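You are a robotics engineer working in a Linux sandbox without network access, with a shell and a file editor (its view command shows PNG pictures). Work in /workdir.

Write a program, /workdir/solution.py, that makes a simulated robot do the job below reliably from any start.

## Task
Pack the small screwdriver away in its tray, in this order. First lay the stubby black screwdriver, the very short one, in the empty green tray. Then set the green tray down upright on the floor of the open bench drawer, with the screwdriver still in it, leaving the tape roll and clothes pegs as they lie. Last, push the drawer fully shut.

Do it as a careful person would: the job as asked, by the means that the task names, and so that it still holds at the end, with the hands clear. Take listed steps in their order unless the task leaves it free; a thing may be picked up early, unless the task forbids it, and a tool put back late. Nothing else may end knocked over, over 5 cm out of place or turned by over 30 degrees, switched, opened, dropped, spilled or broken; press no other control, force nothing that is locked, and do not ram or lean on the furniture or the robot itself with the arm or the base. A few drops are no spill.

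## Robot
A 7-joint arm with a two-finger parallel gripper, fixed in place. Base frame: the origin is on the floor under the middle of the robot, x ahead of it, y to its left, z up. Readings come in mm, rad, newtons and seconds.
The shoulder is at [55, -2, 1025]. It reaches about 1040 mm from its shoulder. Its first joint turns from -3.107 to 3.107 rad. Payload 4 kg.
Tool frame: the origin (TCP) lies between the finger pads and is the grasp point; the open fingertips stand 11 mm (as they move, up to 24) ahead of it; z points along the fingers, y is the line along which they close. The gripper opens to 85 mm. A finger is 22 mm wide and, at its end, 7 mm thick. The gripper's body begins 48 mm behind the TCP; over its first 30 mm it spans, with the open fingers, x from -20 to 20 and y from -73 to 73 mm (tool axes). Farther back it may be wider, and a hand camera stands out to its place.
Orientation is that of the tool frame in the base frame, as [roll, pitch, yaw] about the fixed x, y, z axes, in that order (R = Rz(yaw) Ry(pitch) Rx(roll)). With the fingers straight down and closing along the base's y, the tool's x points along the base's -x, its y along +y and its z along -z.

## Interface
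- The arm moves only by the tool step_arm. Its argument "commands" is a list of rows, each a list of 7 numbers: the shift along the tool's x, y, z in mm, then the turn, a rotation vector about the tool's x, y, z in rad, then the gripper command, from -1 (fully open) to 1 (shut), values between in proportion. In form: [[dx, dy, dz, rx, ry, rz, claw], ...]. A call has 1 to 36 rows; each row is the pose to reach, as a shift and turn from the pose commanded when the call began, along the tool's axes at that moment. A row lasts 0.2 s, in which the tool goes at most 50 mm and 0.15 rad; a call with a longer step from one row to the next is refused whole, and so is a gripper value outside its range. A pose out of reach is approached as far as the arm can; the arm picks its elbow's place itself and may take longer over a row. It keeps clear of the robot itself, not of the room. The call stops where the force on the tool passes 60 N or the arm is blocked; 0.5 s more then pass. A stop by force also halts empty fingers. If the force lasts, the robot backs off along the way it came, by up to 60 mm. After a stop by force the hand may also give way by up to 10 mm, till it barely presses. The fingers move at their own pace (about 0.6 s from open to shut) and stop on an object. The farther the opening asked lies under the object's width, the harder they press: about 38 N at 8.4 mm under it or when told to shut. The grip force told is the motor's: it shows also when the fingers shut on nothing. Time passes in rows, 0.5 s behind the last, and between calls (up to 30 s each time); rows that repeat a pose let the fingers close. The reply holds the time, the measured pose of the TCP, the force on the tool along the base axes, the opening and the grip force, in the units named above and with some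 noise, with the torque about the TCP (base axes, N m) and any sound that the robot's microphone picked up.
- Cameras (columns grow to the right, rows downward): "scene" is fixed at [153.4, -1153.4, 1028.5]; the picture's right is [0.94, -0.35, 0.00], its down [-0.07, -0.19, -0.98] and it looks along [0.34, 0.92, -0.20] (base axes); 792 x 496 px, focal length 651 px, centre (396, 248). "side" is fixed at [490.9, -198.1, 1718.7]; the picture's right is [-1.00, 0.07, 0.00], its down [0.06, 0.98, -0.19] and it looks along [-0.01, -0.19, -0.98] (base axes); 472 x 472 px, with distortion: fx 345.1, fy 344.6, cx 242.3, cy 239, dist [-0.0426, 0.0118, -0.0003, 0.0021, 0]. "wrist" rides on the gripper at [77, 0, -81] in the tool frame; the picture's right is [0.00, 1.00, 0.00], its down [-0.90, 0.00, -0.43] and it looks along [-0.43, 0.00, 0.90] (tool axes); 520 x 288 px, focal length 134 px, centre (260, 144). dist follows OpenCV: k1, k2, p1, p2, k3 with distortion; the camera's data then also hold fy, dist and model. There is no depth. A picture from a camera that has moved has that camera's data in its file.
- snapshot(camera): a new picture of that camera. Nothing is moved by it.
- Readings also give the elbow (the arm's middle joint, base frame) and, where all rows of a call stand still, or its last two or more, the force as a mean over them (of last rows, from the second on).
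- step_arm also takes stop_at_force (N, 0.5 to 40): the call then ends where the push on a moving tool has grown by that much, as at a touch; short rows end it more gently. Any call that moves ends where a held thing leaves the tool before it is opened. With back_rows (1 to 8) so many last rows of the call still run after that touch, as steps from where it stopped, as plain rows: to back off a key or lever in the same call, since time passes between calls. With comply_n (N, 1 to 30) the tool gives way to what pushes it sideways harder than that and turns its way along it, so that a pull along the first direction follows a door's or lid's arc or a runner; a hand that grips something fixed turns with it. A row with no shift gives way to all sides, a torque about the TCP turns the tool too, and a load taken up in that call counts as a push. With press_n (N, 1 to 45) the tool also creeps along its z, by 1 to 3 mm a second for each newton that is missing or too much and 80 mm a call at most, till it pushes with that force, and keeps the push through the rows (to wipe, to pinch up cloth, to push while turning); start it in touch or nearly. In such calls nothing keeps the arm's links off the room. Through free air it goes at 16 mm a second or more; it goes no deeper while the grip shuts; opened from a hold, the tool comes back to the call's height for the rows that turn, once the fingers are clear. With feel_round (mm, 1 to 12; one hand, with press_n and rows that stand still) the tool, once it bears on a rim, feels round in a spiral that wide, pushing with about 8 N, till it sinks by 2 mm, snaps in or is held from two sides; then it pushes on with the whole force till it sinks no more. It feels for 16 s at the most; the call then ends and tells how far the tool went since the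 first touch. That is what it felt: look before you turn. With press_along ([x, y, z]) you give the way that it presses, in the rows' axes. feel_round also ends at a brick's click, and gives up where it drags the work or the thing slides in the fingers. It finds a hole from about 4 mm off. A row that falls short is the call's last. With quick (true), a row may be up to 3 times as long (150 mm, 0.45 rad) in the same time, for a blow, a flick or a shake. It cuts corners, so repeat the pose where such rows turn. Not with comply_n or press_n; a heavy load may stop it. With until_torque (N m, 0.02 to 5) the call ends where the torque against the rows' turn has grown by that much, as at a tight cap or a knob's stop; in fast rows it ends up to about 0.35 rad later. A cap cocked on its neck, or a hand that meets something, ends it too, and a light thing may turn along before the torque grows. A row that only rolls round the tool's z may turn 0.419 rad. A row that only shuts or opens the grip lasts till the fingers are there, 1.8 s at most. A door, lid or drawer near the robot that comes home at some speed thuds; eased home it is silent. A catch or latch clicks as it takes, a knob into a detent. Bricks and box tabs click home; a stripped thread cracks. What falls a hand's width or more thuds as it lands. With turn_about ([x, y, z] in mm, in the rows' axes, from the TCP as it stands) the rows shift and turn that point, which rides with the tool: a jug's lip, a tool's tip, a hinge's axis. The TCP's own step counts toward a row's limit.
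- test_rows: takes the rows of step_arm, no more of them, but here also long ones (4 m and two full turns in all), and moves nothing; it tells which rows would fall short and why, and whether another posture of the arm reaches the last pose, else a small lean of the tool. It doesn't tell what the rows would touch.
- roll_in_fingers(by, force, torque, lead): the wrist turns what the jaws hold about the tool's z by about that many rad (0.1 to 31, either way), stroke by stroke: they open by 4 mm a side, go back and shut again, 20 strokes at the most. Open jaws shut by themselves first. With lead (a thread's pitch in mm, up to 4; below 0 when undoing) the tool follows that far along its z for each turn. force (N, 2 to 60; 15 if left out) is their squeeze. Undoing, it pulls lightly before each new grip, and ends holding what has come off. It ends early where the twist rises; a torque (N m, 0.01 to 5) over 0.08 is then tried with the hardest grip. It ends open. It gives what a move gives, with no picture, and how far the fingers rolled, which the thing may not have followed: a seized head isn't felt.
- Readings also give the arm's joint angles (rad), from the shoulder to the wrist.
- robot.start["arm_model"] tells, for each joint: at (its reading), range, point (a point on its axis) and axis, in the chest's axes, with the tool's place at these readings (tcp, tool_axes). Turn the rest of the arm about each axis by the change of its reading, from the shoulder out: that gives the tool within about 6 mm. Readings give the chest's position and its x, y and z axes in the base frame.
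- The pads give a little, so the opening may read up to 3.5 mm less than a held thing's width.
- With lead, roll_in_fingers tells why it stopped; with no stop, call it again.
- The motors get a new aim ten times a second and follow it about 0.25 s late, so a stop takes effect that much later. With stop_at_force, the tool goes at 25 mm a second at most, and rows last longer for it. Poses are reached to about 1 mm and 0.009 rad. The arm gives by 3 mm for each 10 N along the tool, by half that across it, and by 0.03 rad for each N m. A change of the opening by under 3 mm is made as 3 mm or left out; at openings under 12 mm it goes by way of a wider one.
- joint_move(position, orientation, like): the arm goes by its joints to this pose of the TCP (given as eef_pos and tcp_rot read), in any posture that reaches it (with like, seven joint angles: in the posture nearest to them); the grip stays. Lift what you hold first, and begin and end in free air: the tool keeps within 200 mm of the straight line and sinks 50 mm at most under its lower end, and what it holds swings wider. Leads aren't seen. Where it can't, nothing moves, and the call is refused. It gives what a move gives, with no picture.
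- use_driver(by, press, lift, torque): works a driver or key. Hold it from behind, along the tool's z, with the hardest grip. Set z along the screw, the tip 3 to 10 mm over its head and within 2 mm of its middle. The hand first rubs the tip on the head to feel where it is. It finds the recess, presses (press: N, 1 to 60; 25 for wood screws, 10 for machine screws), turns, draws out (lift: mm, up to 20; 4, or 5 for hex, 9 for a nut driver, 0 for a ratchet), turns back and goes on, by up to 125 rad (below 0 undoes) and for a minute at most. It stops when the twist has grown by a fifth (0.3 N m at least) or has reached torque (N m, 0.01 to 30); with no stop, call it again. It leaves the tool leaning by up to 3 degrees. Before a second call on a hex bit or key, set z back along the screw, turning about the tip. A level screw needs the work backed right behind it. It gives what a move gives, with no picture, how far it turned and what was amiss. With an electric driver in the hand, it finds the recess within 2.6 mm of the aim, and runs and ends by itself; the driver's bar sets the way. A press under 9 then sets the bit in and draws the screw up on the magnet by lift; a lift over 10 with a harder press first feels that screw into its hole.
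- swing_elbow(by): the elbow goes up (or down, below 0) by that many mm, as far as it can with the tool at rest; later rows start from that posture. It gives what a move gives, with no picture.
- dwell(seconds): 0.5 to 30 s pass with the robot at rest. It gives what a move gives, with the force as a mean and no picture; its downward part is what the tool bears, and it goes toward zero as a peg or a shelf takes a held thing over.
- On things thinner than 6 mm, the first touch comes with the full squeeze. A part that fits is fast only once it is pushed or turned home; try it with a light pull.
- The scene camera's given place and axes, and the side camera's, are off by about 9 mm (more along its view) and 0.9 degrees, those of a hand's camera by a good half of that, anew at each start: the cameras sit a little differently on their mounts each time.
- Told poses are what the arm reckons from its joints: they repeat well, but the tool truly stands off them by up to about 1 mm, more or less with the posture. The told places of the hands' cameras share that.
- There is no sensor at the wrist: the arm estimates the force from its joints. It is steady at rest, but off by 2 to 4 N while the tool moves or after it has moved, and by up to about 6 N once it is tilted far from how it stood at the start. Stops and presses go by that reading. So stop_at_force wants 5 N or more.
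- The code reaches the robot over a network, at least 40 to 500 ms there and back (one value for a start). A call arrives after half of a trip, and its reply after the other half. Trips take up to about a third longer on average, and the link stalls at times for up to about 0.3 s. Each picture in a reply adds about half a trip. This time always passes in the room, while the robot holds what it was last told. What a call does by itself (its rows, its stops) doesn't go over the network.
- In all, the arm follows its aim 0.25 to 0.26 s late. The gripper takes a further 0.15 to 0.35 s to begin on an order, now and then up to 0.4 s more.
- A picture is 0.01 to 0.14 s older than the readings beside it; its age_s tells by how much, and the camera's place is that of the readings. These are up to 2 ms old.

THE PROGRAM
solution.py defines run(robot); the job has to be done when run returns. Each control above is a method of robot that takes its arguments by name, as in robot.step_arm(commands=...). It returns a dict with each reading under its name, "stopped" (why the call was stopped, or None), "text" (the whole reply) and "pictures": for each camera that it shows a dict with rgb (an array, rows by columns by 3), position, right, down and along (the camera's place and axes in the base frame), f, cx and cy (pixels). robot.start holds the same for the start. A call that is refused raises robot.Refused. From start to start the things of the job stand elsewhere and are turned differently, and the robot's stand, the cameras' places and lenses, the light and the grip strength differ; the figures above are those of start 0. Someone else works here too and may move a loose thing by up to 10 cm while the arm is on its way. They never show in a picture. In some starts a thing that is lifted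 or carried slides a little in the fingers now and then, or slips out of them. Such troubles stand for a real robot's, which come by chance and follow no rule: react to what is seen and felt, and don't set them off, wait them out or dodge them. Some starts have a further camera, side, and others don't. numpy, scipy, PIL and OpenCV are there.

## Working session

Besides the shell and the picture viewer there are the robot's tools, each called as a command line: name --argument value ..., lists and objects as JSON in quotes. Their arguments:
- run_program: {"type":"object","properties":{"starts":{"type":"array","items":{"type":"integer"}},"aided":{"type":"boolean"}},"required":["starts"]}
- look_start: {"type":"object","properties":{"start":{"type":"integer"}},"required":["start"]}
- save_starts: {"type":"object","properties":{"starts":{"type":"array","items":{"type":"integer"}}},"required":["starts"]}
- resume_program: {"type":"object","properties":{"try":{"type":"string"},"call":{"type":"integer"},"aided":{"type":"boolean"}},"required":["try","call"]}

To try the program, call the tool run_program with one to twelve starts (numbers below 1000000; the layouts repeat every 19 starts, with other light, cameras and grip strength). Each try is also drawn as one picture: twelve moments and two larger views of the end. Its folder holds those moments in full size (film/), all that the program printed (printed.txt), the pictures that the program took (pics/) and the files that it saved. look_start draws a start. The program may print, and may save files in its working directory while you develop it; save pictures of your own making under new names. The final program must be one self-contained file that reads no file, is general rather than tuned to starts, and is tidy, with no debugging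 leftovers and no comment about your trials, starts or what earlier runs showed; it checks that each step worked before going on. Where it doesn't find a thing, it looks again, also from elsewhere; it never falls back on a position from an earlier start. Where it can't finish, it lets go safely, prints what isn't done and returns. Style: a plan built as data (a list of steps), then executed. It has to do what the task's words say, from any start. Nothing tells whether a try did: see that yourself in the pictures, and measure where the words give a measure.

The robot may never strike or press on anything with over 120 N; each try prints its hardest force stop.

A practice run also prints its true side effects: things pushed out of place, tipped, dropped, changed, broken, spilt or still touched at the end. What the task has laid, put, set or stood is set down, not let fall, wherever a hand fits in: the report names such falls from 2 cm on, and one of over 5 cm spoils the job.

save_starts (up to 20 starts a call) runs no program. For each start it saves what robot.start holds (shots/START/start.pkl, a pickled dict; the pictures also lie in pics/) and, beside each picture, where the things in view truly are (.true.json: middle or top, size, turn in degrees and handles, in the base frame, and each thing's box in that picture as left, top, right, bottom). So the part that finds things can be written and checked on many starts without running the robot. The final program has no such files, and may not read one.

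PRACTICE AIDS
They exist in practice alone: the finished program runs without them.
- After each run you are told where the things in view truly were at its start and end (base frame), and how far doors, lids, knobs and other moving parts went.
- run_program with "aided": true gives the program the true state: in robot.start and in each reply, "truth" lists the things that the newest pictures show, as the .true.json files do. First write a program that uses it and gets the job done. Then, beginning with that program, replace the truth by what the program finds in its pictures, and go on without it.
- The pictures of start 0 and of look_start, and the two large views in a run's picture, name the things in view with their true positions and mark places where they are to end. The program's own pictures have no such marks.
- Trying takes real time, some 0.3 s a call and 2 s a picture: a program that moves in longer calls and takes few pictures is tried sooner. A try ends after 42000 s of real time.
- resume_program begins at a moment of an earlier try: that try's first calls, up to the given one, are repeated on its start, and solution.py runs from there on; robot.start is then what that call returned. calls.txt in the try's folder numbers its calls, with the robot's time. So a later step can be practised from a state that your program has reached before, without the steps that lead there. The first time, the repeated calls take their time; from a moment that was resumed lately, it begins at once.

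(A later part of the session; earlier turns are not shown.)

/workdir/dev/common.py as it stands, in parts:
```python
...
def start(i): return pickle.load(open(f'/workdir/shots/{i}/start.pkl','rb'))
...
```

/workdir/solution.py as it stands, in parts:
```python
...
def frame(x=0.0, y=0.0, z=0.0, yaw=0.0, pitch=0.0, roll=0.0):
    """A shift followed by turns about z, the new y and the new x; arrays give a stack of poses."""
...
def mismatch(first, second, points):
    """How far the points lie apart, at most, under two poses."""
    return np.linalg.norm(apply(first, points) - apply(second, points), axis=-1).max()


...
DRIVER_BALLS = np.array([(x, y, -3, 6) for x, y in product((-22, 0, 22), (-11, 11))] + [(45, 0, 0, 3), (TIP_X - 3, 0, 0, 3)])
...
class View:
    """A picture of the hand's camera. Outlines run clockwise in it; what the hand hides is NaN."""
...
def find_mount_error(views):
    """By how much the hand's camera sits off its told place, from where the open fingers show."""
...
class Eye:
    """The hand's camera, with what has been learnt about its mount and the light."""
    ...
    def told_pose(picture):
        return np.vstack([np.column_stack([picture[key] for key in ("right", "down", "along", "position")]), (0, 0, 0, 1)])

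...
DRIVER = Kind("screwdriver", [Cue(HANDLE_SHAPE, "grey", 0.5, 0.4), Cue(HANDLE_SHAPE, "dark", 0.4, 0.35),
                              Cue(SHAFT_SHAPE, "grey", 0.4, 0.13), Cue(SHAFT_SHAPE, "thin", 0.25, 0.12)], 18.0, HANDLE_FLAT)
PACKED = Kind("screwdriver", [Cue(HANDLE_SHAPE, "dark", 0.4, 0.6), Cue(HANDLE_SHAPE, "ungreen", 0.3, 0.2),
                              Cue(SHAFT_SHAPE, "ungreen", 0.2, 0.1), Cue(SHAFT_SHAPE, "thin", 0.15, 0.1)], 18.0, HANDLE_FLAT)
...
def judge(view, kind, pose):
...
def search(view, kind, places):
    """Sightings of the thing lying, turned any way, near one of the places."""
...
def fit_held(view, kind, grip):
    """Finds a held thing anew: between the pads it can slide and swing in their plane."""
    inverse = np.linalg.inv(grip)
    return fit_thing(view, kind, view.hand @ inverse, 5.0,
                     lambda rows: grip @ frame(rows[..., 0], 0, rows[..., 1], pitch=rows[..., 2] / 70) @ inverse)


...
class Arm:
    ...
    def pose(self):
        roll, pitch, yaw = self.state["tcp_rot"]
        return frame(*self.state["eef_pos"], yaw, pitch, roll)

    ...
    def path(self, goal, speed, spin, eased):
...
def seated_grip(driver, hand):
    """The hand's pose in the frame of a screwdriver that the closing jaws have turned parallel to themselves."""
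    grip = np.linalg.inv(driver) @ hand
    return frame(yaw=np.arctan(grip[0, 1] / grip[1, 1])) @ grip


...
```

View /workdir/dev/a.png

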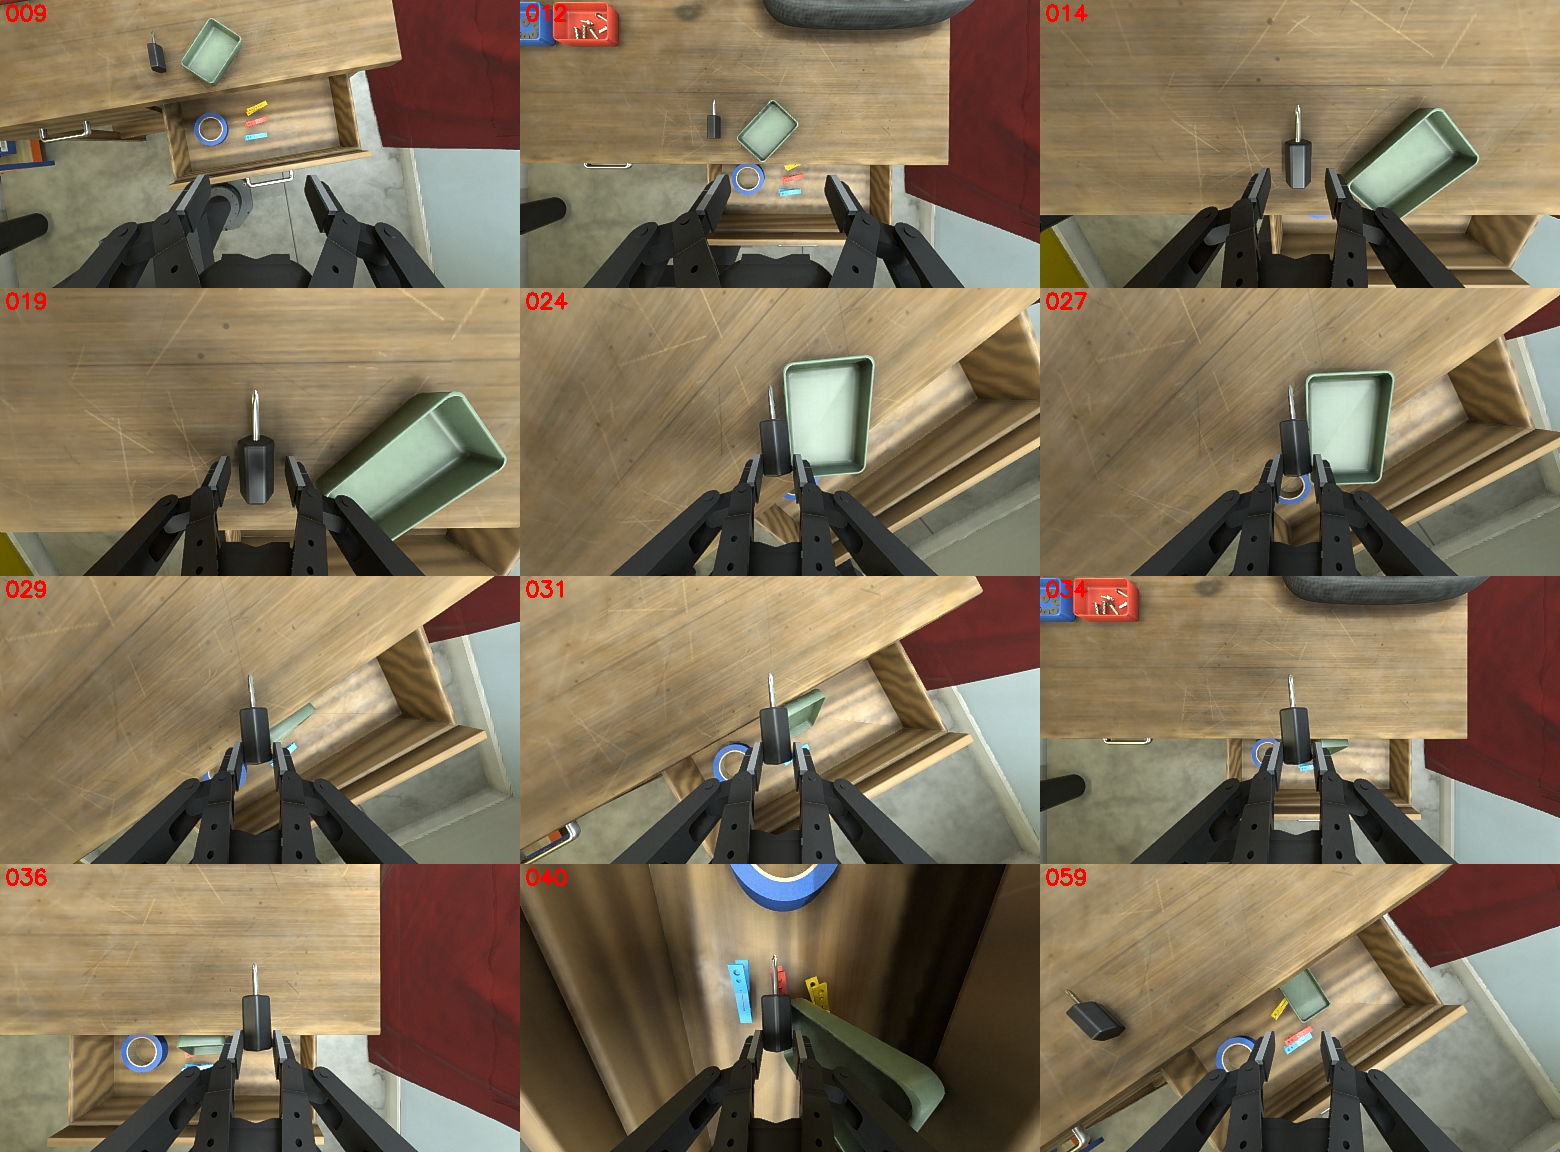

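```bash
cd /workdir && ls shots | head -50 | tr '\n' ' '; echo; ls runs/028_start2027/film; python3 - <<'E'
import json,glob
for s in sorted(glob.glob('shots/*'),key=lambda p:int(p.split('/')[1])):
    out={}
    for f in glob.glob(s+'/pics/*.true.json')+glob.glob(s+'/*.true.json'):
        j=json.load(open(f))
        L=j if isinstance(j,list) else j.get('things',j)
        for t in L:
            if t['name'] in('green parts tray','stubby screwdriver'):
                out[t['name'][:5]]=(t.get('size'),t.get('centre'))
    print(s,out)
E
```

```text
0 1 10 1000 1001 1002 1003 1004 1005 1006 1007 1008 1009 1010 1011 1012 1013 1014 1015 1016 1017 1018 1019 1020 1021 1022 1023 1024 1025 1026 1027 1028 1029 1030 1031 1032 1033 1034 1035 1036 1037 1038 1039 1040 1041 1042 1043 1044 1045 1046 
00_0s.png
01_17s.png
02_34s.png
03_64s.png
04_83s.png
05_102s.png
06_125s.png
07_149s.png
08_182s.png
09_228s.png
10_268s.png
11_305s.png
shots/0 {'stubb': ([34.0, 29.0, 95.0], [652.0, -150.0, 765.0]), 'green': ([130.0, 90.0, 25.0], [694.0, -521.0, 762.0])}
shots/1 {'stubb': ([34.0, 29.0, 95.0], [150.0, 653.0, 765.0]), 'green': ([130.0, 90.0, 25.0], [367.0, 681.0, 762.0])}
shots/2 {'stubb': ([34.0, 29.0, 95.0], [638.0, 426.0, 765.0]), 'green': ([130.0, 90.0, 25.0], [771.0, 329.0, 762.0])}
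shots/3 {'stubb': ([34.0, 29.0, 95.0], [674.0, 391.0, 765.0]), 'green': ([130.0, 90.0, 25.0], [846.0, 242.0, 762.0])}
shots/4 {'stubb': ([34.0, 29.0, 95.0], [603.0, 391.0, 765.0]), 'green': ([130.0, 90.0, 25.0], [696.0, 328.0, 762.0])}
shots/5 {'stubb': ([34.0, 29.0, 95.0], [603.0, 391.0, 765.0]), 'green': ([130.0, 90.0, 25.0], [874.0, 105.0, 762.0])}
shots/6 {'stubb': ([34.0, 29.0, 95.0], [703.0, 550.0, 765.0]), 'green': ([130.0, 90.0, 25.0], [825.0, 122.0, 762.0])}
shots/7 {'stubb': ([34.0, 29.0, 95.0], [150.0, 653.0, 765.0]), 'green': ([130.0, 90.0, 25.0], [335.0, 748.0, 762.0])}
shots/8 {'stubb': ([34.0, 29.0, 95.0], [603.0, 320.0, 765.0]), 'green': ([130.0, 90.0, 25.0], [779.0, 267.0, 762.0])}
shots/9 {'stubb': ([34.0, 29.0, 95.0], [150.0, 653.0, 765.0]), 'green': ([130.0, 90.0, 25.0], [166.0, 820.0, 762.0])}
shots/10 {'stubb': ([34.0, 29.0, 95.0], [638.0, 356.0, 765.0]), 'green': ([130.0, 90.0, 25.0], [704.0, 231.0, 762.0])}
shots/11 {'stubb': ([34.0, 29.0, 95.0], [886.0, -108.0, 765.0]), 'green': ([130.0, 90.0, 25.0], [771.0, -386.0, 762.0])}
shots/12 {'stubb': ([34.0, 29.0, 95.0], [532.0, 391.0, 765.0]), 'green': ([130.0, 90.0, 25.0], [626.0, 288.0, 762.0])}
shots/13 {'stubb': ([34.0, 29.0, 95.0], [150.0, 653.0, 765.0]), 'green': ([130.0, 90.0, 25.0], [282.0, 623.0, 762.0])}
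shots/14 {'stubb': ([34.0, 29.0, 95.0], [567.0, 426.0, 765.0]), 'green': ([130.0, 90.0, 25.0], [707.0, 258.0, 762.0])}
shots/15 {'stubb': ([34.0, 29.0, 95.0], [603.0, 391.0, 765.0]), 'green': ([130.0, 90.0, 25.0], [677.0, 287.0, 762.0])}
shots/16 {'stubb': ([34.0, 29.0, 95.0], [702.0, -100.0, 765.0]), 'green': ([130.0, 90.0, 25.0], [774.0, -231.0, 762.0])}
shots/17 {'stubb': ([34.0, 29.0, 95.0], [603.0, 391.0, 765.0]), 'green': ([130.0, 90.0, 25.0], [818.0, 299.0, 762.0])}
shots/18 {'stubb': ([34.0, 29.0, 95.0], [461.0, 674.0, 765.0]), 'green': ([130.0, 90.0, 25.0], [698.0, 423.0, 762.0])}
shots/19 {'stubb': ([34.0, 29.0, 95.0], [652.0, -150.0, 765.0]), 'green': ([130.0, 90.0, 25.0], [694.0, -521.0, 762.0])}
shots/20 {'stubb': ([34.0, 29.0, 95.0], [150.0, 653.0, 765.0]), 'green': ([130.0, 90.0, 25.0], [367.0, 681.0, 762.0])}
shots/21 {'stubb': ([34.0, 29.0, 95.0], [638.0, 426.0, 765.0]), 'green': ([130.0, 90.0, 25.0], [771.0, 329.0, 762.0])}
shots/22 {'stubb': ([34.0, 29.0, 95.0], [673.0, 391.0, 765.0]), 'green': ([130.0, 90.0, 25.0], [846.0, 242.0, 762.0])}
shots/23 {'stubb': ([34.0, 29.0, 95.0], [603.0, 391.0, 765.0]), 'green': ([130.0, 90.0, 25.0], [696.0, 328.0, 762.0])}
shots/24 {'stubb': ([34.0, 29.0, 95.0], [603.0, 391.0, 765.0]), 'green': ([130.0, 90.0, 25.0], [874.0, 105.0, 762.0])}
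shots/25 {'stubb': ([34.0, 29.0, 95.0], [703.0, 550.0, 765.0]), 'green': ([130.0, 90.0, 25.0], [825.0, 122.0, 762.0])}
shots/26 {'stubb': ([34.0, 29.0, 95.0], [150.0, 653.0, 765.0]), 'green': ([130.0, 90.0, 25.0], [335.0, 748.0, 762.0])}
shots/27 {'stubb': ([34.0, 29.0, 95.0], [603.0, 320.0, 765.0]), 'green': ([130.0, 90.0, 25.0], [779.0, 268.0, 762.0])}
shots/28 {'stubb': ([34.0, 29.0, 95.0], [150.0, 653.0, 765.0]), 'green': ([130.0, 90.0, 25.0], [166.0, 820.0, 762.0])}
shots/29 {'stubb': ([34.0, 29.0, 95.0], [638.0, 356.0, 765.0]), 'green': ([130.0, 90.0, 25.0], [704.0, 231.0, 762.0])}
shots/30 {'stubb': ([34.0, 29.0, 95.0], [886.0, -108.0, 765.0]), 'green': ([130.0, 90.0, 25.0], [771.0, -386.0, 762.0])}
shots/31 {'stubb': ([34.0, 29.0, 95.0], [532.0, 391.0, 765.0]), 'green': ([130.0, 90.0, 25.0], [626.0, 288.0, 762.0])}
shots/32 {'stubb': ([34.0, 29.0, 95.0], [150.0, 653.0, 765.0]), 'green': ([130.0, 90.0, 25.0], [282.0, 623.0, 762.0])}
shots/33 {'stubb': ([34.0, 29.0, 95.0], [567.0, 426.0, 765.0]), 'green': ([130.0, 90.0, 25.0], [707.0, 257.0, 762.0])}
shots/34 {'stubb': ([34.0, 29.0, 95.0], [603.0, 391.0, 765.0]), 'green': ([130.0, 90.0, 25.0], [677.0, 286.0, 762.0])}
shots/35 {'stubb': ([34.0, 29.0, 95.0], [702.0, -100.0, 765.0]), 'green': ([130.0, 90.0, 25.0], [774.0, -231.0, 762.0])}
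shots/36 {'stubb': ([34.0, 29.0, 95.0], [603.0, 391.0, 765.0]), 'green': ([130.0, 90.0, 25.0], [818.0, 299.0, 762.0])}
shots/37 {'stubb': ([34.0, 29.0, 95.0], [461.0, 674.0, 765.0]), 'green': ([130.0, 90.0, 25.0], [698.0, 423.0, 762.0])}
shots/55 {'stubb': ([34.0, 29.0, 95.0], [603.0, 391.0, 765.0]), 'green': ([130.0, 90.0, 25.0], [818.0, 299.0, 762.0])}
shots/1000 {'stubb': ([34.0, 29.0, 95.0], [532.0, 391.0, 765.0]), 'green': ([130.0, 90.0, 25.0], [626.0, 288.0, 762.0])}
shots/1001 {'stubb': ([34.0, 29.0, 95.0], [150.0, 653.0, 765.0]), 'green': ([130.0, 90.0, 25.0], [282.0, 623.0, 762.0])}
shots/1002 {'stubb': ([34.0, 29.0, 95.0], [567.0, 426.0, 765.0]), 'green': ([130.0, 90.0, 25.0], [707.0, 258.0, 762.0])}
shots/1003 {'stubb': ([34.0, 29.0, 95.0], [603.0, 391.0, 765.0]), 'green': ([130.0, 90.0, 25.0], [677.0, 286.0, 762.0])}
shots/1004 {'stubb': ([34.0, 29.0, 95.0], [703.0, -100.0, 765.0]), 'green': ([130.0, 90.0, 25.0], [774.0, -231.0, 762.0])}
shots/1005 {'stubb': ([34.0, 29.0, 95.0], [603.0, 391.0, 765.0]), 'green': ([130.0, 90.0, 25.0], [818.0, 299.0, 762.0])}
shots/1006 {'stubb': ([34.0, 29.0, 95.0], [461.0, 674.0, 765.0]), 'green': ([130.0, 90.0, 25.0], [699.0, 423.0, 762.0])}
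shots/1007 {'stubb': ([34.0, 29.0, 95.0], [652.0, -150.0, 765.0]), 'green': ([130.0, 90.0, 25.0], [694.0, -521.0, 762.0])}
shots/1008 {'stubb': ([34.0, 29.0, 95.0], [150.0, 653.0, 765.0]), 'green': ([130.0, 90.0, 25.0], [367.0, 681.0, 762.0])}
shots/1009 {'stubb': ([34.0, 29.0, 95.0], [638.0, 426.0, 765.0]), 'green': ([130.0, 90.0, 25.0], [771.0, 329.0, 762.0])}
shots/1010 {'stubb': ([34.0, 29.0, 95.0], [673.0, 391.0, 765.0]), 'green': ([130.0, 90.0, 25.0], [846.0, 242.0, 762.0])}
shots/1011 {'stubb': ([34.0, 29.0, 95.0], [603.0, 391.0, 765.0]), 'green': ([130.0, 90.0, 25.0], [697.0, 327.0, 762.0])}
shots/1012 {'stubb': ([34.0, 29.0, 95.0], [603.0, 391.0, 765.0]), 'green': ([130.0, 90.0, 25.0], [874.0, 105.0, 762.0])}
shots/1013 {'stubb': ([34.0, 29.0, 95.0], [703.0, 550.0, 765.0]), 'green': ([130.0, 90.0, 25.0], [825.0, 122.0, 762.0])}
shots/1014 {'stubb': ([34.0, 29.0, 95.0], [150.0, 653.0, 765.0]), 'green': ([130.0, 90.0, 25.0], [335.0, 748.0, 762.0])}
shots/1015 {'stubb': ([34.0, 29.0, 95.0], [603.0, 320.0, 765.0]), 'green': ([130.0, 90.0, 25.0], [779.0, 268.0, 762.0])}
shots/1016 {'stubb': ([34.0, 29.0, 95.0], [150.0, 653.0, 765.0]), 'green': ([130.0, 90.0, 25.0], [166.0, 820.0, 762.0])}
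shots/1017 {'stubb': ([34.0, 29.0, 95.0], [638.0, 356.0, 765.0]), 'green': ([130.0, 90.0, 25.0], [704.0, 231.0, 762.0])}
shots/1018 {'stubb': ([34.0, 29.0, 95.0], [886.0, -108.0, 765.0]), 'green': ([130.0, 90.0, 25.0], [771.0, -386.0, 762.0])}
shots/1019 {'stubb': ([34.0, 29.0, 95.0], [532.0, 391.0, 765.0]), 'green': ([130.0, 90.0, 25.0], [626.0, 288.0, 762.0])}
shots/1020 {'stubb': ([34.0, 29.0, 95.0], [150.0, 653.0, 765.0]), 'green': ([130.0, 90.0, 25.0], [282.0, 623.0, 762.0])}
shots/1021 {'stubb': ([34.0, 29.0, 95.0], [567.0, 426.0, 765.0]), 'green': ([130.0, 90.0, 25.0], [707.0, 258.0, 762.0])}
shots/1022 {'stubb': ([34.0, 29.0, 95.0], [603.0, 391.0, 765.0]), 'green': ([130.0, 90.0, 25.0], [677.0, 287.0, 762.0])}
shots/1023 {'stubb': ([34.0, 29.0, 95.0], [702.0, -100.0, 765.0]), 'green': ([130.0, 90.0, 25.0], [774.0, -231.0, 762.0])}
shots/1024 {'stubb': ([34.0, 29.0, 95.0], [603.0, 391.0, 765.0]), 'green': ([130.0, 90.0, 25.0], [818.0, 299.0, 762.0])}
shots/1025 {'stubb': ([34.0, 29.0, 95.0], [461.0, 674.0, 765.0]), 'green': ([130.0, 90.0, 25.0], [699.0, 423.0, 762.0])}
shots/1026 {'stubb': ([34.0, 29.0, 95.0], [652.0, -150.0, 765.0]), 'green': ([130.0, 90.0, 25.0], [694.0, -521.0, 762.0])}
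shots/1027 {'stubb': ([34.0, 29.0, 95.0], [150.0, 653.0, 765.0]), 'green': ([130.0, 90.0, 25.0], [367.0, 681.0, 762.0])}
shots/1028 {'stubb': ([34.0, 29.0, 95.0], [638.0, 426.0, 765.0]), 'green': ([130.0, 90.0, 25.0], [771.0, 329.0, 762.0])}
shots/1029 {'stubb': ([34.0, 29.0, 95.0], [673.0, 391.0, 765.0]), 'green': ([130.0, 90.0, 25.0], [846.0, 242.0, 762.0])}
shots/1030 {'stubb': ([34.0, 29.0, 95.0], [603.0, 391.0, 765.0]), 'green': ([130.0, 90.0, 25.0], [697.0, 327.0, 762.0])}
shots/1031 {'stubb': ([34.0, 29.0, 95.0], [603.0, 391.0, 765.0]), 'green': ([130.0, 90.0, 25.0], [874.0, 105.0, 762.0])}
shots/1032 {'stubb': ([34.0, 29.0, 95.0], [703.0, 550.0, 765.0]), 'green': ([130.0, 90.0, 25.0], [825.0, 122.0, 762.0])}
shots/1033 {'stubb': ([34.0, 29.0, 95.0], [150.0, 653.0, 765.0]), 'green': ([130.0, 90.0, 25.0], [335.0, 748.0, 762.0])}
shots/1034 {'stubb': ([34.0, 29.0, 95.0], [603.0, 320.0, 765.0]), 'green': ([130.0, 90.0, 25.0], [779.0, 268.0, 762.0])}
shots/1035 {'stubb': ([34.0, 29.0, 95.0], [150.0, 653.0, 765.0]), 'green': ([130.0, 90.0, 25.0], [166.0, 820.0, 762.0])}
shots/1036 {'stubb': ([34.0, 29.0, 95.0], [638.0, 355.0, 765.0]), 'green': ([130.0, 90.0, 25.0], [704.0, 231.0, 762.0])}
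shots/1037 {'stubb': ([34.0, 29.0, 95.0], [886.0, -108.0, 765.0]), 'green': ([130.0, 90.0, 25.0], [771.0, -386.0, 762.0])}
shots/1038 {'stubb': ([34.0, 29.0, 95.0], [532.0, 391.0, 765.0]), 'green': ([130.0, 90.0, 25.0], [626.0, 288.0, 762.0])}
shots/1039 {'stubb': ([34.0, 29.0, 95.0], [150.0, 653.0, 765.0]), 'green': ([130.0, 90.0, 25.0], [282.0, 623.0, 762.0])}
shots/1040 {'stubb': ([34.0, 29.0, 95.0], [567.0, 426.0, 765.0]), 'green': ([130.0, 90.0, 25.0], [707.0, 258.0, 762.0])}
shots/1041 {'stubb': ([34.0, 29.0, 95.0], [603.0, 391.0, 765.0]), 'green': ([130.0, 90.0, 25.0], [677.0, 287.0, 762.0])}
shots/1042 {'stubb': ([34.0, 29.0, 95.0], [702.0, -100.0, 765.0]), 'green': ([130.0, 90.0, 25.0], [774.0, -231.0, 762.0])}
shots/1043 {'stubb': ([34.0, 29.0, 95.0], [603.0, 391.0, 765.0]), 'green': ([130.0, 90.0, 25.0], [818.0, 299.0, 762.0])}
shots/1044 {'stubb': ([34.0, 29.0, 95.0], [461.0, 674.0, 765.0]), 'green': ([130.0, 90.0, 25.0], [698.0, 423.0, 762.0])}
shots/1045 {'stubb': ([34.0, 29.0, 95.0], [652.0, -150.0, 765.0]), 'green': ([130.0, 90.0, 25.0], [694.0, -521.0, 762.0])}
shots/1046 {'stubb': ([34.0, 29.0, 95.0], [150.0, 653.0, 765.0]), 'green': ([130.0, 90.0, 25.0], [367.0, 681.0, 762.0])}
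shots/1047 {'stubb': ([34.0, 29.0, 95.0], [638.0, 426.0, 765.0]), 'green': ([130.0, 90.0, 25.0], [771.0, 329.0, 762.0])}
shots/1048 {'stubb': ([34.0, 29.0, 95.0], [673.0, 391.0, 765.0]), 'green': ([130.0, 90.0, 25.0], [846.0, 242.0, 762.0])}
shots/1049 {'stubb': ([34.0, 29.0, 95.0], [603.0, 391.0, 765.0]), 'green': ([130.0, 90.0, 25.0], [697.0, 327.0, 762.0])}
shots/1050 {'stubb': ([34.0, 29.0, 95.0], [603.0, 391.0, 765.0]), 'green': ([130.0, 90.0, 25.0], [874.0, 105.0, 762.0])}
shots/1051 {'stubb': ([34.0, 29.0, 95.0], [703.0, 550.0, 765.0]), 'green': ([130.0, 90.0, 25.0], [825.0, 122.0, 762.0])}
shots/1052 {'stubb': ([34.0, 29.0, 95.0], [150.0, 653.0, 765.0]), 'green': ([130.0, 90.0, 25.0], [335.0, 748.0, 762.0])}
shots/1053 {'stubb': ([34.0, 29.0, 95.0], [603.0, 320.0, 765.0]), 'green': ([130.0, 90.0, 25.0], [779.0, 268.0, 762.0])}
shots/1054 {'stubb': ([34.0, 29.0, 95.0], [150.0, 653.0, 765.0]), 'green': ([130.0, 90.0, 25.0], [166.0, 820.0, 762.0])}
shots/1055 {'stubb': ([34.0, 29.0, 95.0], [638.0, 355.0, 765.0]), 'green': ([130.0, 90.0, 25.0], [704.0, 231.0, 762.0])}
shots/1056 {'stubb': ([34.0, 29.0, 95.0], [886.0, -108.0, 765.0]), 'green': ([130.0, 90.0, 25.0], [771.0, -386.0, 762.0])}
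shots/1057 {'stubb': ([34.0, 29.0, 95.0], [532.0, 391.0, 765.0]), 'green': ([130.0, 90.0, 25.0], [626.0, 288.0, 762.0])}
shots/1058 {'stubb': ([34.0, 29.0, 95.0], [150.0, 653.0, 765.0]), 'green': ([130.0, 90.0, 25.0], [282.0, 623.0, 762.0])}
shots/1059 {'stubb': ([34.0, 29.0, 95.0], [567.0, 426.0, 765.0]), 'green': ([130.0, 90.0, 25.0], [707.0, 258.0, 762.0])}
shots/1060 {'stubb': ([34.0, 29.0, 95.0], [603.0, 391.0, 765.0]), 'green': ([130.0, 90.0, 25.0], [677.0, 287.0, 762.0])}
shots/1061 {'stubb': ([34.0, 29.0, 95.0], [702.0, -100.0, 765.0]), 'green': ([130.0, 90.0, 25.0], [774.0, -231.0, 762.0])}
shots/1062 {'stubb': ([34.0, 29.0, 95.0], [603.0, 391.0, 765.0]), 'green': ([130.0, 90.0, 25.0], [818.0, 299.0, 762.0])}
shots/1063 {'stubb': ([34.0, 29.0, 95.0], [461.0, 674.0, 765.0]), 'green': ([130.0, 90.0, 25.0], [698.0, 423.0, 762.0])}
shots/1064 {'stubb': ([34.0, 29.0, 95.0], [652.0, -150.0, 765.0]), 'green': ([130.0, 90.0, 25.0], [694.0, -521.0, 762.0])}
shots/1065 {'stubb': ([34.0, 29.0, 95.0], [150.0, 653.0, 765.0]), 'green': ([130.0, 90.0, 25.0], [367.0, 681.0, 762.0])}
shots/1066 {'stubb': ([34.0, 29.0, 95.0], [638.0, 426.0, 765.0]), 'green': ([130.0, 90.0, 25.0], [771.0, 329.0, 762.0])}
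shots/1067 {'stubb': ([34.0, 29.0, 95.0], [674.0, 391.0, 765.0]), 'green': ([130.0, 90.0, 25.0], [846.0, 242.0, 762.0])}
shots/1068 {'stubb': ([34.0, 29.0, 95.0], [603.0, 391.0, 765.0]), 'green': ([130.0, 90.0, 25.0], [697.0, 327.0, 762.0])}
shots/1069 {'stubb': ([34.0, 29.0, 95.0], [603.0, 391.0, 765.0]), 'green': ([130.0, 90.0, 25.0], [874.0, 105.0, 762.0])}
shots/1070 {'stubb': ([34.0, 29.0, 95.0], [703.0, 550.0, 765.0]), 'green': ([130.0, 90.0, 25.0], [825.0, 122.0, 762.0])}
shots/1071 {'stubb': ([34.0, 29.0, 95.0], [150.0, 653.0, 765.0]), 'green': ([130.0, 90.0, 25.0], [335.0, 748.0, 762.0])}
shots/1072 {'stubb': ([34.0, 29.0, 95.0], [603.0, 320.0, 765.0]), 'green': ([130.0, 90.0, 25.0], [779.0, 267.0, 762.0])}
shots/1073 {'stubb': ([34.0, 29.0, 95.0], [150.0, 653.0, 765.0]), 'green': ([130.0, 90.0, 25.0], [166.0, 820.0, 762.0])}
shots/1074 {'stubb': ([34.0, 29.0, 95.0], [638.0, 356.0, 765.0]), 'green': ([130.0, 90.0, 25.0], [704.0, 231.0, 762.0])}
shots/1075 {'stubb': ([34.0, 29.0, 95.0], [886.0, -108.0, 765.0]), 'green': ([130.0, 90.0, 25.0], [771.0, -386.0, 762.0])}
shots/1076 {'stubb': ([34.0, 29.0, 95.0], [532.0, 391.0, 765.0]), 'green': ([130.0, 90.0, 25.0], [626.0, 288.0, 762.0])}
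shots/1077 {'stubb': ([34.0, 29.0, 95.0], [150.0, 653.0, 765.0]), 'green': ([130.0, 90.0, 25.0], [282.0, 623.0, 762.0])}
shots/1078 {'stubb': ([34.0, 29.0, 95.0], [567.0, 426.0, 765.0]), 'green': ([130.0, 90.0, 25.0], [707.0, 257.0, 762.0])}
shots/1079 {'stubb': ([34.0, 29.0, 95.0], [603.0, 391.0, 765.0]), 'green': ([130.0, 90.0, 25.0], [677.0, 287.0, 762.0])}
shots/1080 {'stubb': ([34.0, 29.0, 95.0], [702.0, -100.0, 765.0]), 'green': ([130.0, 90.0, 25.0], [774.0, -231.0, 762.0])}
shots/1081 {'stubb': ([34.0, 29.0, 95.0], [603.0, 391.0, 765.0]), 'green': ([130.0, 90.0, 25.0], [818.0, 299.0, 762.0])}
shots/1082 {'stubb': ([34.0, 29.0, 95.0], [461.0, 674.0, 765.0]), 'green': ([130.0, 90.0, 25.0], [698.0, 423.0, 762.0])}
shots/1083 {'stubb': ([34.0, 29.0, 95.0], [652.0, -150.0, 765.0]), 'green': ([130.0, 90.0, 25.0], [694.0, -521.0, 762.0])}
shots/1084 {'stubb': ([34.0, 29.0, 95.0], [150.0, 653.0, 765.0]), 'green': ([130.0, 90.0, 25.0], [367.0, 681.0, 762.0])}
shots/1085 {'stubb': ([34.0, 29.0, 95.0], [638.0, 426.0, 765.0]), 'green': ([130.0, 90.0, 25.0], [771.0, 329.0, 762.0])}
shots/1086 {'stubb': ([34.0, 29.0, 95.0], [674.0, 391.0, 765.0]), 'green': ([130.0, 90.0, 25.0], [846.0, 242.0, 762.0])}
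shots/1087 {'stubb': ([34.0, 29.0, 95.0], [603.0, 391.0, 765.0]), 'green': ([130.0, 90.0, 25.0], [696.0, 328.0, 762.0])}
shots/1088 {'stubb': ([34.0, 29.0, 95.0], [603.0, 391.0, 765.0]), 'green': ([130.0, 90.0, 25.0], [874.0, 105.0, 762.0])}
shots/1089 {'stubb': ([34.0, 29.0, 95.0], [703.0, 550.0, 765.0]), 'green': ([130.0, 90.0, 25.0], [825.0, 122.0, 762.0])}
shots/1090 {'stubb': ([34.0, 29.0, 95.0], [150.0, 653.0, 765.0]), 'green': ([130.0, 90.0, 25.0], [335.0, 748.0, 762.0])}
shots/1091 {'stubb': ([34.0, 29.0, 95.0], [603.0, 320.0, 765.0]), 'green': ([130.0, 90.0, 25.0], [779.0, 268.0, 762.0])}
shots/1092 {'stubb': ([34.0, 29.0, 95.0], [150.0, 653.0, 765.0]), 'green': ([130.0, 90.0, 25.0], [166.0, 820.0, 762.0])}
shots/1093 {'stubb': ([34.0, 29.0, 95.0], [638.0, 356.0, 765.0]), 'green': ([130.0, 90.0, 25.0], [704.0, 231.0, 762.0])}
shots/1094 {'stubb': ([34.0, 29.0, 95.0], [886.0, -108.0, 765.0]), 'green': ([130.0, 90.0, 25.0], [771.0, -386.0, 762.0])}
shots/1095 {'stubb': ([34.0, 29.0, 95.0], [532.0, 391.0, 765.0]), 'green': ([130.0, 90.0, 25.0], [626.0, 288.0, 762.0])}
shots/1096 {'stubb': ([34.0, 29.0, 95.0], [150.0, 653.0, 765.0]), 'green': ([130.0, 90.0, 25.0], [282.0, 623.0, 762.0])}
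shots/1097 {'stubb': ([34.0, 29.0, 95.0], [567.0, 426.0, 765.0]), 'green': ([130.0, 90.0, 25.0], [707.0, 258.0, 762.0])}
shots/1098 {'stubb': ([34.0, 29.0, 95.0], [603.0, 391.0, 765.0]), 'green': ([130.0, 90.0, 25.0], [677.0, 287.0, 762.0])}
shots/1099 {'stubb': ([34.0, 29.0, 95.0], [703.0, -100.0, 765.0]), 'green': ([130.0, 90.0, 25.0], [774.0, -231.0, 762.0])}
shots/1100 {'stubb': ([34.0, 29.0, 95.0], [603.0, 391.0, 765.0]), 'green': ([130.0, 90.0, 25.0], [818.0, 299.0, 762.0])}
shots/1101 {'stubb': ([34.0, 29.0, 95.0], [461.0, 674.0, 765.0]), 'green': ([130.0, 90.0, 25.0], [699.0, 423.0, 762.0])}
shots/1102 {'stubb': ([34.0, 29.0, 95.0], [653.0, -150.0, 765.0]), 'green': ([130.0, 90.0, 25.0], [694.0, -521.0, 762.0])}
shots/1103 {'stubb': ([34.0, 29.0, 95.0], [150.0, 653.0, 765.0]), 'green': ([130.0, 90.0, 25.0], [367.0, 681.0, 762.0])}
shots/1104 {'stubb': ([34.0, 29.0, 95.0], [638.0, 426.0, 765.0]), 'green': ([130.0, 90.0, 25.0], [771.0, 329.0, 762.0])}
shots/1105 {'stubb': ([34.0, 29.0, 95.0], [673.0, 391.0, 765.0]), 'green': ([130.0, 90.0, 25.0], [846.0, 242.0, 762.0])}
shots/1106 {'stubb': ([34.0, 29.0, 95.0], [603.0, 391.0, 765.0]), 'green': ([130.0, 90.0, 25.0], [696.0, 328.0, 762.0])}
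shots/1107 {'stubb': ([34.0, 29.0, 95.0], [603.0, 391.0, 765.0]), 'green': ([130.0, 90.0, 25.0], [874.0, 105.0, 762.0])}
shots/1108 {'stubb': ([34.0, 29.0, 95.0], [703.0, 550.0, 765.0]), 'green': ([130.0, 90.0, 25.0], [825.0, 122.0, 762.0])}
shots/1109 {'stubb': ([34.0, 29.0, 95.0], [150.0, 653.0, 765.0]), 'green': ([130.0, 90.0, 25.0], [335.0, 748.0, 762.0])}
shots/1110 {'stubb': ([34.0, 29.0, 95.0], [603.0, 320.0, 765.0]), 'green': ([130.0, 90.0, 25.0], [779.0, 268.0, 762.0])}
shots/1111 {'stubb': ([34.0, 29.0, 95.0], [150.0, 653.0, 765.0]), 'green': ([130.0, 90.0, 25.0], [166.0, 820.0, 762.0])}
shots/1112 {'stubb': ([34.0, 29.0, 95.0], [638.0, 356.0, 765.0]), 'green': ([130.0, 90.0, 25.0], [704.0, 231.0, 762.0])}
shots/1113 {'stubb': ([34.0, 29.0, 95.0], [886.0, -108.0, 765.0]), 'green': ([130.0, 90.0, 25.0], [771.0, -386.0, 762.0])}
shots/1114 {'stubb': ([34.0, 29.0, 95.0], [532.0, 391.0, 765.0]), 'green': ([130.0, 90.0, 25.0], [626.0, 288.0, 762.0])}
shots/1115 {'stubb': ([34.0, 29.0, 95.0], [150.0, 653.0, 765.0]), 'green': ([130.0, 90.0, 25.0], [282.0, 623.0, 762.0])}
shots/1116 {'stubb': ([34.0, 29.0, 95.0], [567.0, 426.0, 765.0]), 'green': ([130.0, 90.0, 25.0], [707.0, 258.0, 762.0])}
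shots/1117 {'stubb': ([34.0, 29.0, 95.0], [603.0, 391.0, 765.0]), 'green': ([130.0, 90.0, 25.0], [677.0, 286.0, 762.0])}
shots/1118 {'stubb': ([34.0, 29.0, 95.0], [702.0, -100.0, 765.0]), 'green': ([130.0, 90.0, 25.0], [774.0, -231.0, 762.0])}
shots/1119 {'stubb': ([34.0, 29.0, 95.0], [603.0, 391.0, 765.0]), 'green': ([130.0, 90.0, 25.0], [818.0, 299.0, 762.0])}
```

```bash
cd /workdir && python3 - <<'E'
import cv2,numpy as np
ims=[cv2.resize(cv2.imread(f'runs/028_start2027/pics/{n}_wrist.png')[40:240,170:400],None,fx=3.3,fy=3.3,interpolation=cv2.INTER_CUBIC) for n in ('024','027')]
cv2.imwrite('dev/a.png',np.hstack(ims))
E
```

```text
(no output)
```

View /workdir/dev/a.png

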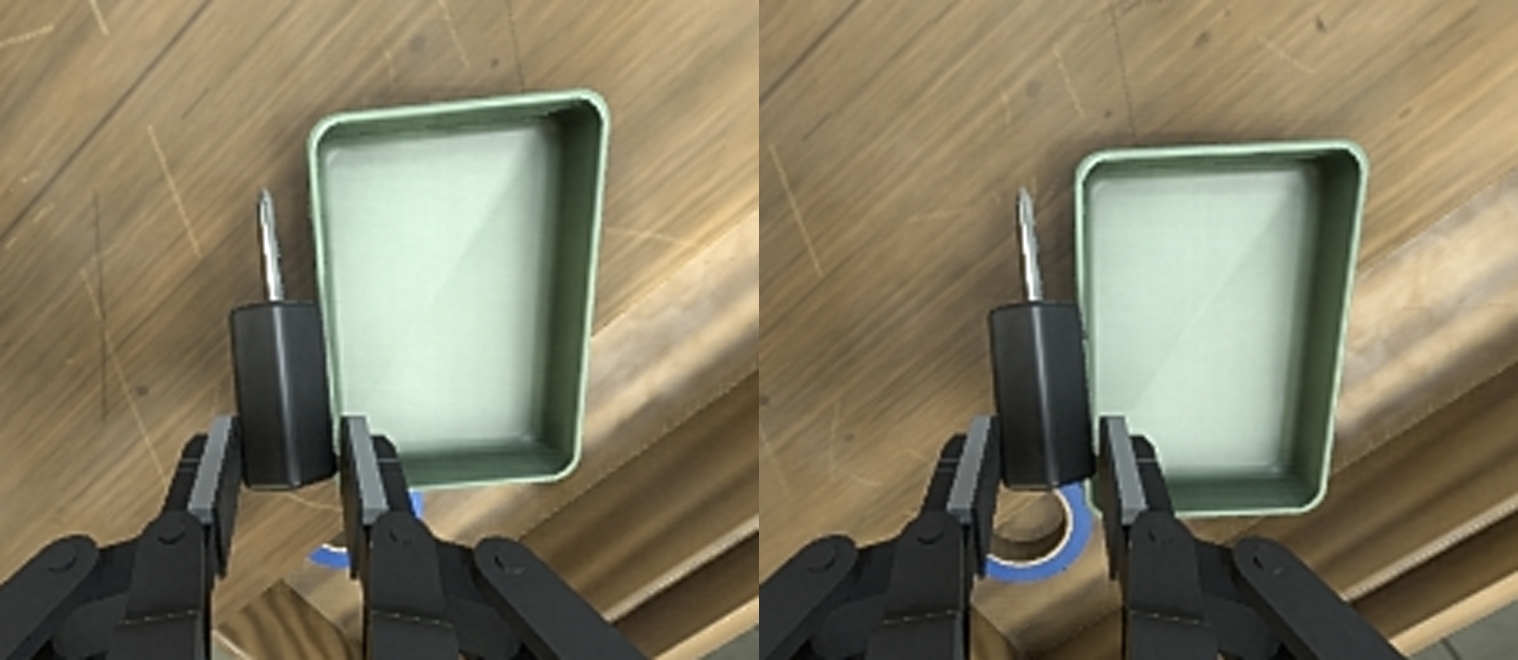

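```bash
cd /workdir && python3 - <<'E'
import cv2,numpy as np,glob,json
fs=[f'runs/028_start2027/pics/{n}_wrist.png' for n in ('019','024','034','040','067','074','121')]
ims=[]
for f in fs:
    im=cv2.resize(cv2.imread(f)[70:240,205:315],None,fx=3,fy=3,interpolation=cv2.INTER_CUBIC); cv2.putText(im,f[-13:-10],(5,20),0,0.7,(0,0,255),2); ims.append(im)
row2=[]
for r in ('028_start2024','028_start2025','028_start2026','028_start2028','028_start2029','028_start2030','028_start2032'):
    g=sorted(glob.glob(f'runs/{r}/pics/*_wrist.png'))
    z=[json.load(open(f[:-3]+'json'))['position'][2] for f in g]
    k=next(i for i,v in enumerate(z) if v<900)
    while z[k+1]<z[k]: k+=1
    f=g[k+1]
    im=cv2.resize(cv2.imread(f)[70:240,205:315],None,fx=3,fy=3,interpolation=cv2.INTER_CUBIC); cv2.putText(im,r[-4:]+' '+f[-13:-10],(5,20),0,0.7,(0,0,255),2); row2.append(im)
cv2.imwrite('dev/a.png',cv2.resize(np.vstack([np.hstack(ims),np.hstack(row2)]),None,fx=0.75,fy=0.75,interpolation=cv2.INTER_AREA))
E
sed -n 1,60p dev/t_held.py; grep -h "held" runs/*/log.txt | wc -l
```

```text
from lib import *
def centre(e,n):
    for t in e['truth']:
        if t['name']==n: return np.array(t['centre']),t['tilt']
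for tag in ('loaded tray','tray hover','stowed','bench'):
    R=[]
    for i in sorted(LOGS)[1:]:
        e=shots(i,tag)[-1]; v=cview(i,e); T=true_driver(e)
        if T is None: continue
        s=search_tray(v,true_tray(e)); R.append([*perr(s.pose,T)[[0,1,3]].clip(-199,199),100*s.match,100*s.seen,lies_in(s.pose,true_tray(e))])
    print(tag); print(np.array(R).T.round().astype(int))
for kind,tr,g,tags,n,c in ((DRIVER,true_driver,'driver gripped',('driver lifted','driver over tray'),'stubby screwdriver',(20,0,0)),(TRAY,true_tray,'tray gripped',('tray lifted','tray over drawer','tray low'),'green parts tray',(0,0,12.5))):
  for tag in tags:
    R=[]
    for i in sorted(LOGS)[1:]:
        e0=shots(i,g)[-1]; grip=np.linalg.inv(tr(e0))@e0['pose']
        e=shots(i,tag)[-1]; v=cview(i,e); s=fit_held(v,kind,grip); C,tilt=centre(e,n)
        R.append([*(apply(s.pose,[c])[0]-C),np.degrees(np.arccos(s.pose[2,2])),tilt%90,100*s.match,100*s.seen])
    print(tag); print(np.array(R).T.round().astype(int))
172
```

View /workdir/dev/a.png

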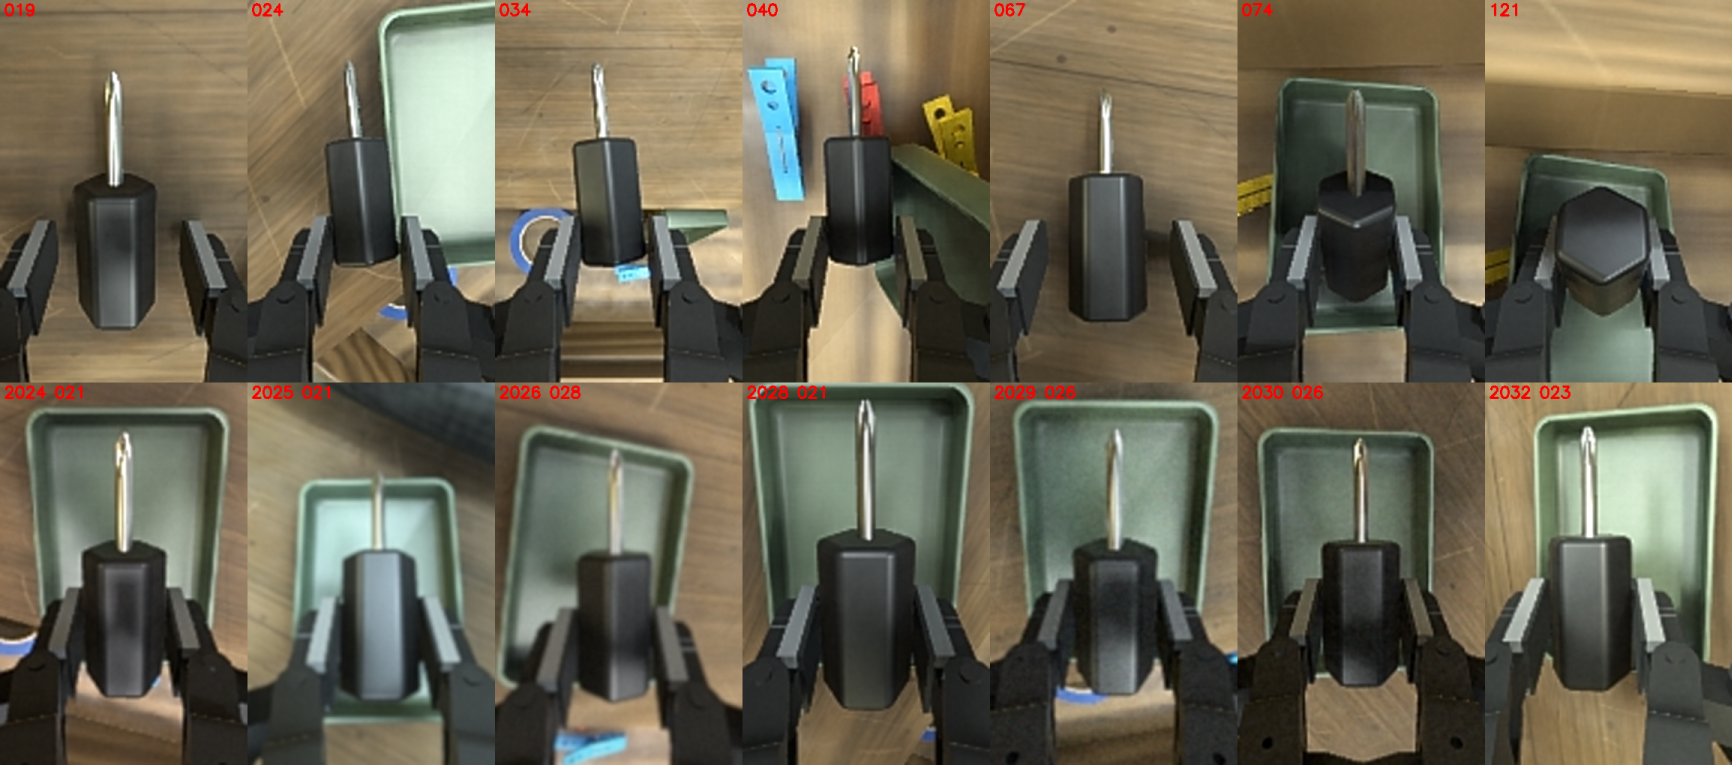

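```bash
cd /workdir && cat > dev/t_swing.py <<'E'
import sys; sys.path.insert(0,'/workdir')
import glob,json,pickle,cv2,numpy as np
from solution import *
np.set_printoptions(precision=1,suppress=True,linewidth=190)
def load(f):
    j=json.load(open(f[:-3]+'json')); p={k:np.array(v) if isinstance(v,list) else v for k,v in j.items()}
    p['rgb']=cv2.imread(f)[...,::-1].copy(); return p
st=pickle.load(open('/workdir/shots/0/start.pkl','rb'))
r,p,y=st['tcp_rot']; MOUNT=np.linalg.inv(Eye.told_pose(st['pictures']['wrist']))@frame(*st['eef_pos'],y,p,r)
def mk(p,w,err,tint,load=()): return View(p,Eye.told_pose(p)@MOUNT,w,err,tint,load)
def cases(run,extra=()):
    fs=sorted(glob.glob(f'/workdir/runs/{run}/pics/*_wrist.png')); P=[load(f) for f in fs]
    z=[p['position'][2] for p in P]
    s=next(i for i in range(2,len(z)) if z[i]<1000)
    err=find_mount_error([mk(p,85,np.zeros(3),None) for p in P[:s-1]])
    tint=mk(P[s-1],85,err,None).tint
    out=[]
    for k in range(1,len(P)-1):
        a,b=P[k-1]['position'],P[k]['position']
        if np.hypot(*(a-b)[:2])<12 and 30<a[2]-b[2]<48:
            v=mk(P[k],52,err,tint); h=v.hand
            S=max(search(v,DRIVER,[frame(*h[:2,3],764.5)]),key=merit)
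            if S.match>0.45 and np.linalg.norm(S.pose[:2,3]-h[:2,3])<15:
                out.append(dict(run=run,name=fs[k+1][-13:-10],pic=P[k+1],err=err,tint=tint,grip=seated_grip(S.pose,h)))
                if len(out)==1:
                    for n in extra: out.append(dict(out[0],name=n,pic=load(f'/workdir/runs/{run}/pics/{n}_wrist.png')))
    return out
if __name__=='__main__':
    from multiprocessing import Pool
    runs=[r.split('/')[-1] for r in sorted(glob.glob('/workdir/runs/02[78]_*'))]
    C=sum(Pool(4).starmap(cases,[(r,('027','029','034','040') if '2027' in r else ()) for r in runs]),[])
    pickle.dump(C,open('/workdir/dev/swing.pkl','wb'))
    for c in C:
        v=mk(c['pic'],32,c['err'],c['tint']); exp=v.hand@np.linalg.inv(c['grip'])
        f=[fit_held(v,k,c['grip']) for k in (DRIVER,PACKED)]
        print(c['run'][-4:],c['name'],[f"{judge(v,k,exp).match:.2f}" for k in (DRIVER,PACKED)],[f"{s.match:.2f} {s.seen:.2f} {mismatch(s.pose,exp,DRIVER_BALLS[:,:3]):.0f}" for s in f])
E
nproc; time python3 dev/t_swing.py
```

```text
2
2014 022 ['0.58', '0.72'] ['0.59 0.62 6', '0.73 0.58 2']
2015 029 ['0.03', '0.02'] ['0.03 0.61 3', '0.05 0.58 22']
2015 044 ['0.79', '0.83'] ['0.79 0.63 4', '0.83 0.60 2']
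2016 026 ['0.17', '0.11'] ['0.71 0.68 51', '0.79 0.65 55']
2017 026 ['0.62', '0.64'] ['0.61 0.62 2', '0.64 0.59 2']
2018 021 ['0.69', '0.70'] ['0.68 0.62 4', '0.69 0.59 3']
2019 021 ['0.64', '0.78'] ['0.66 0.62 2', '0.77 0.60 3']
2020 023 ['0.03', '0.23'] ['0.03 0.61 22', '0.18 0.59 16']
2020 042 ['0.52', '0.63'] ['0.55 0.65 4', '0.66 0.61 1']
2021 021 ['0.82', '0.80'] ['0.82 0.60 2', '0.81 0.59 2']
2022 024 ['0.75', '0.82'] ['0.77 0.61 10', '0.83 0.59 4']
2023 020 ['0.50', '0.79'] ['0.55 0.61 11', '0.79 0.59 8']
2024 021 ['0.66', '0.74'] ['0.66 0.61 8', '0.73 0.59 4']
2025 021 ['0.35', '0.54'] ['0.36 0.60 0', '0.58 0.59 9']
2027 024 ['0.13', '0.07'] ['0.23 0.56 19', '0.18 0.64 33']
2027 027 ['0.23', '0.14'] ['0.27 0.59 21', '0.18 0.62 22']
2027 029 ['0.15', '0.03'] ['0.22 0.55 19', '0.25 0.51 25']
2027 034 ['0.03', '-0.12'] ['0.23 0.55 24', '0.28 0.60 26']
2027 040 ['0.29', '0.21'] ['0.69 0.77 26', '0.43 0.76 25']
2027 074 ['0.37', '0.62'] ['0.50 0.59 8', '0.69 0.56 4']
2028 021 ['0.86', '0.73'] ['0.86 0.61 6', '0.75 0.60 5']
2029 026 ['0.63', '0.75'] ['0.69 0.59 8', '0.74 0.56 6']
2030 026 ['0.73', '0.78'] ['0.71 0.60 6', '0.79 0.57 4']
2031 023 ['0.03', '0.01'] ['0.02 0.62 9', '0.01 0.63 19']
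2031 040 ['0.87', '0.80'] ['0.85 0.62 2', '0.79 0.58 8']
2032 023 ['0.66', '0.73'] ['0.74 0.63 3', '0.77 0.59 1']
real	0m9.209s
user	0m14.915s
sys	0m0.327s
```

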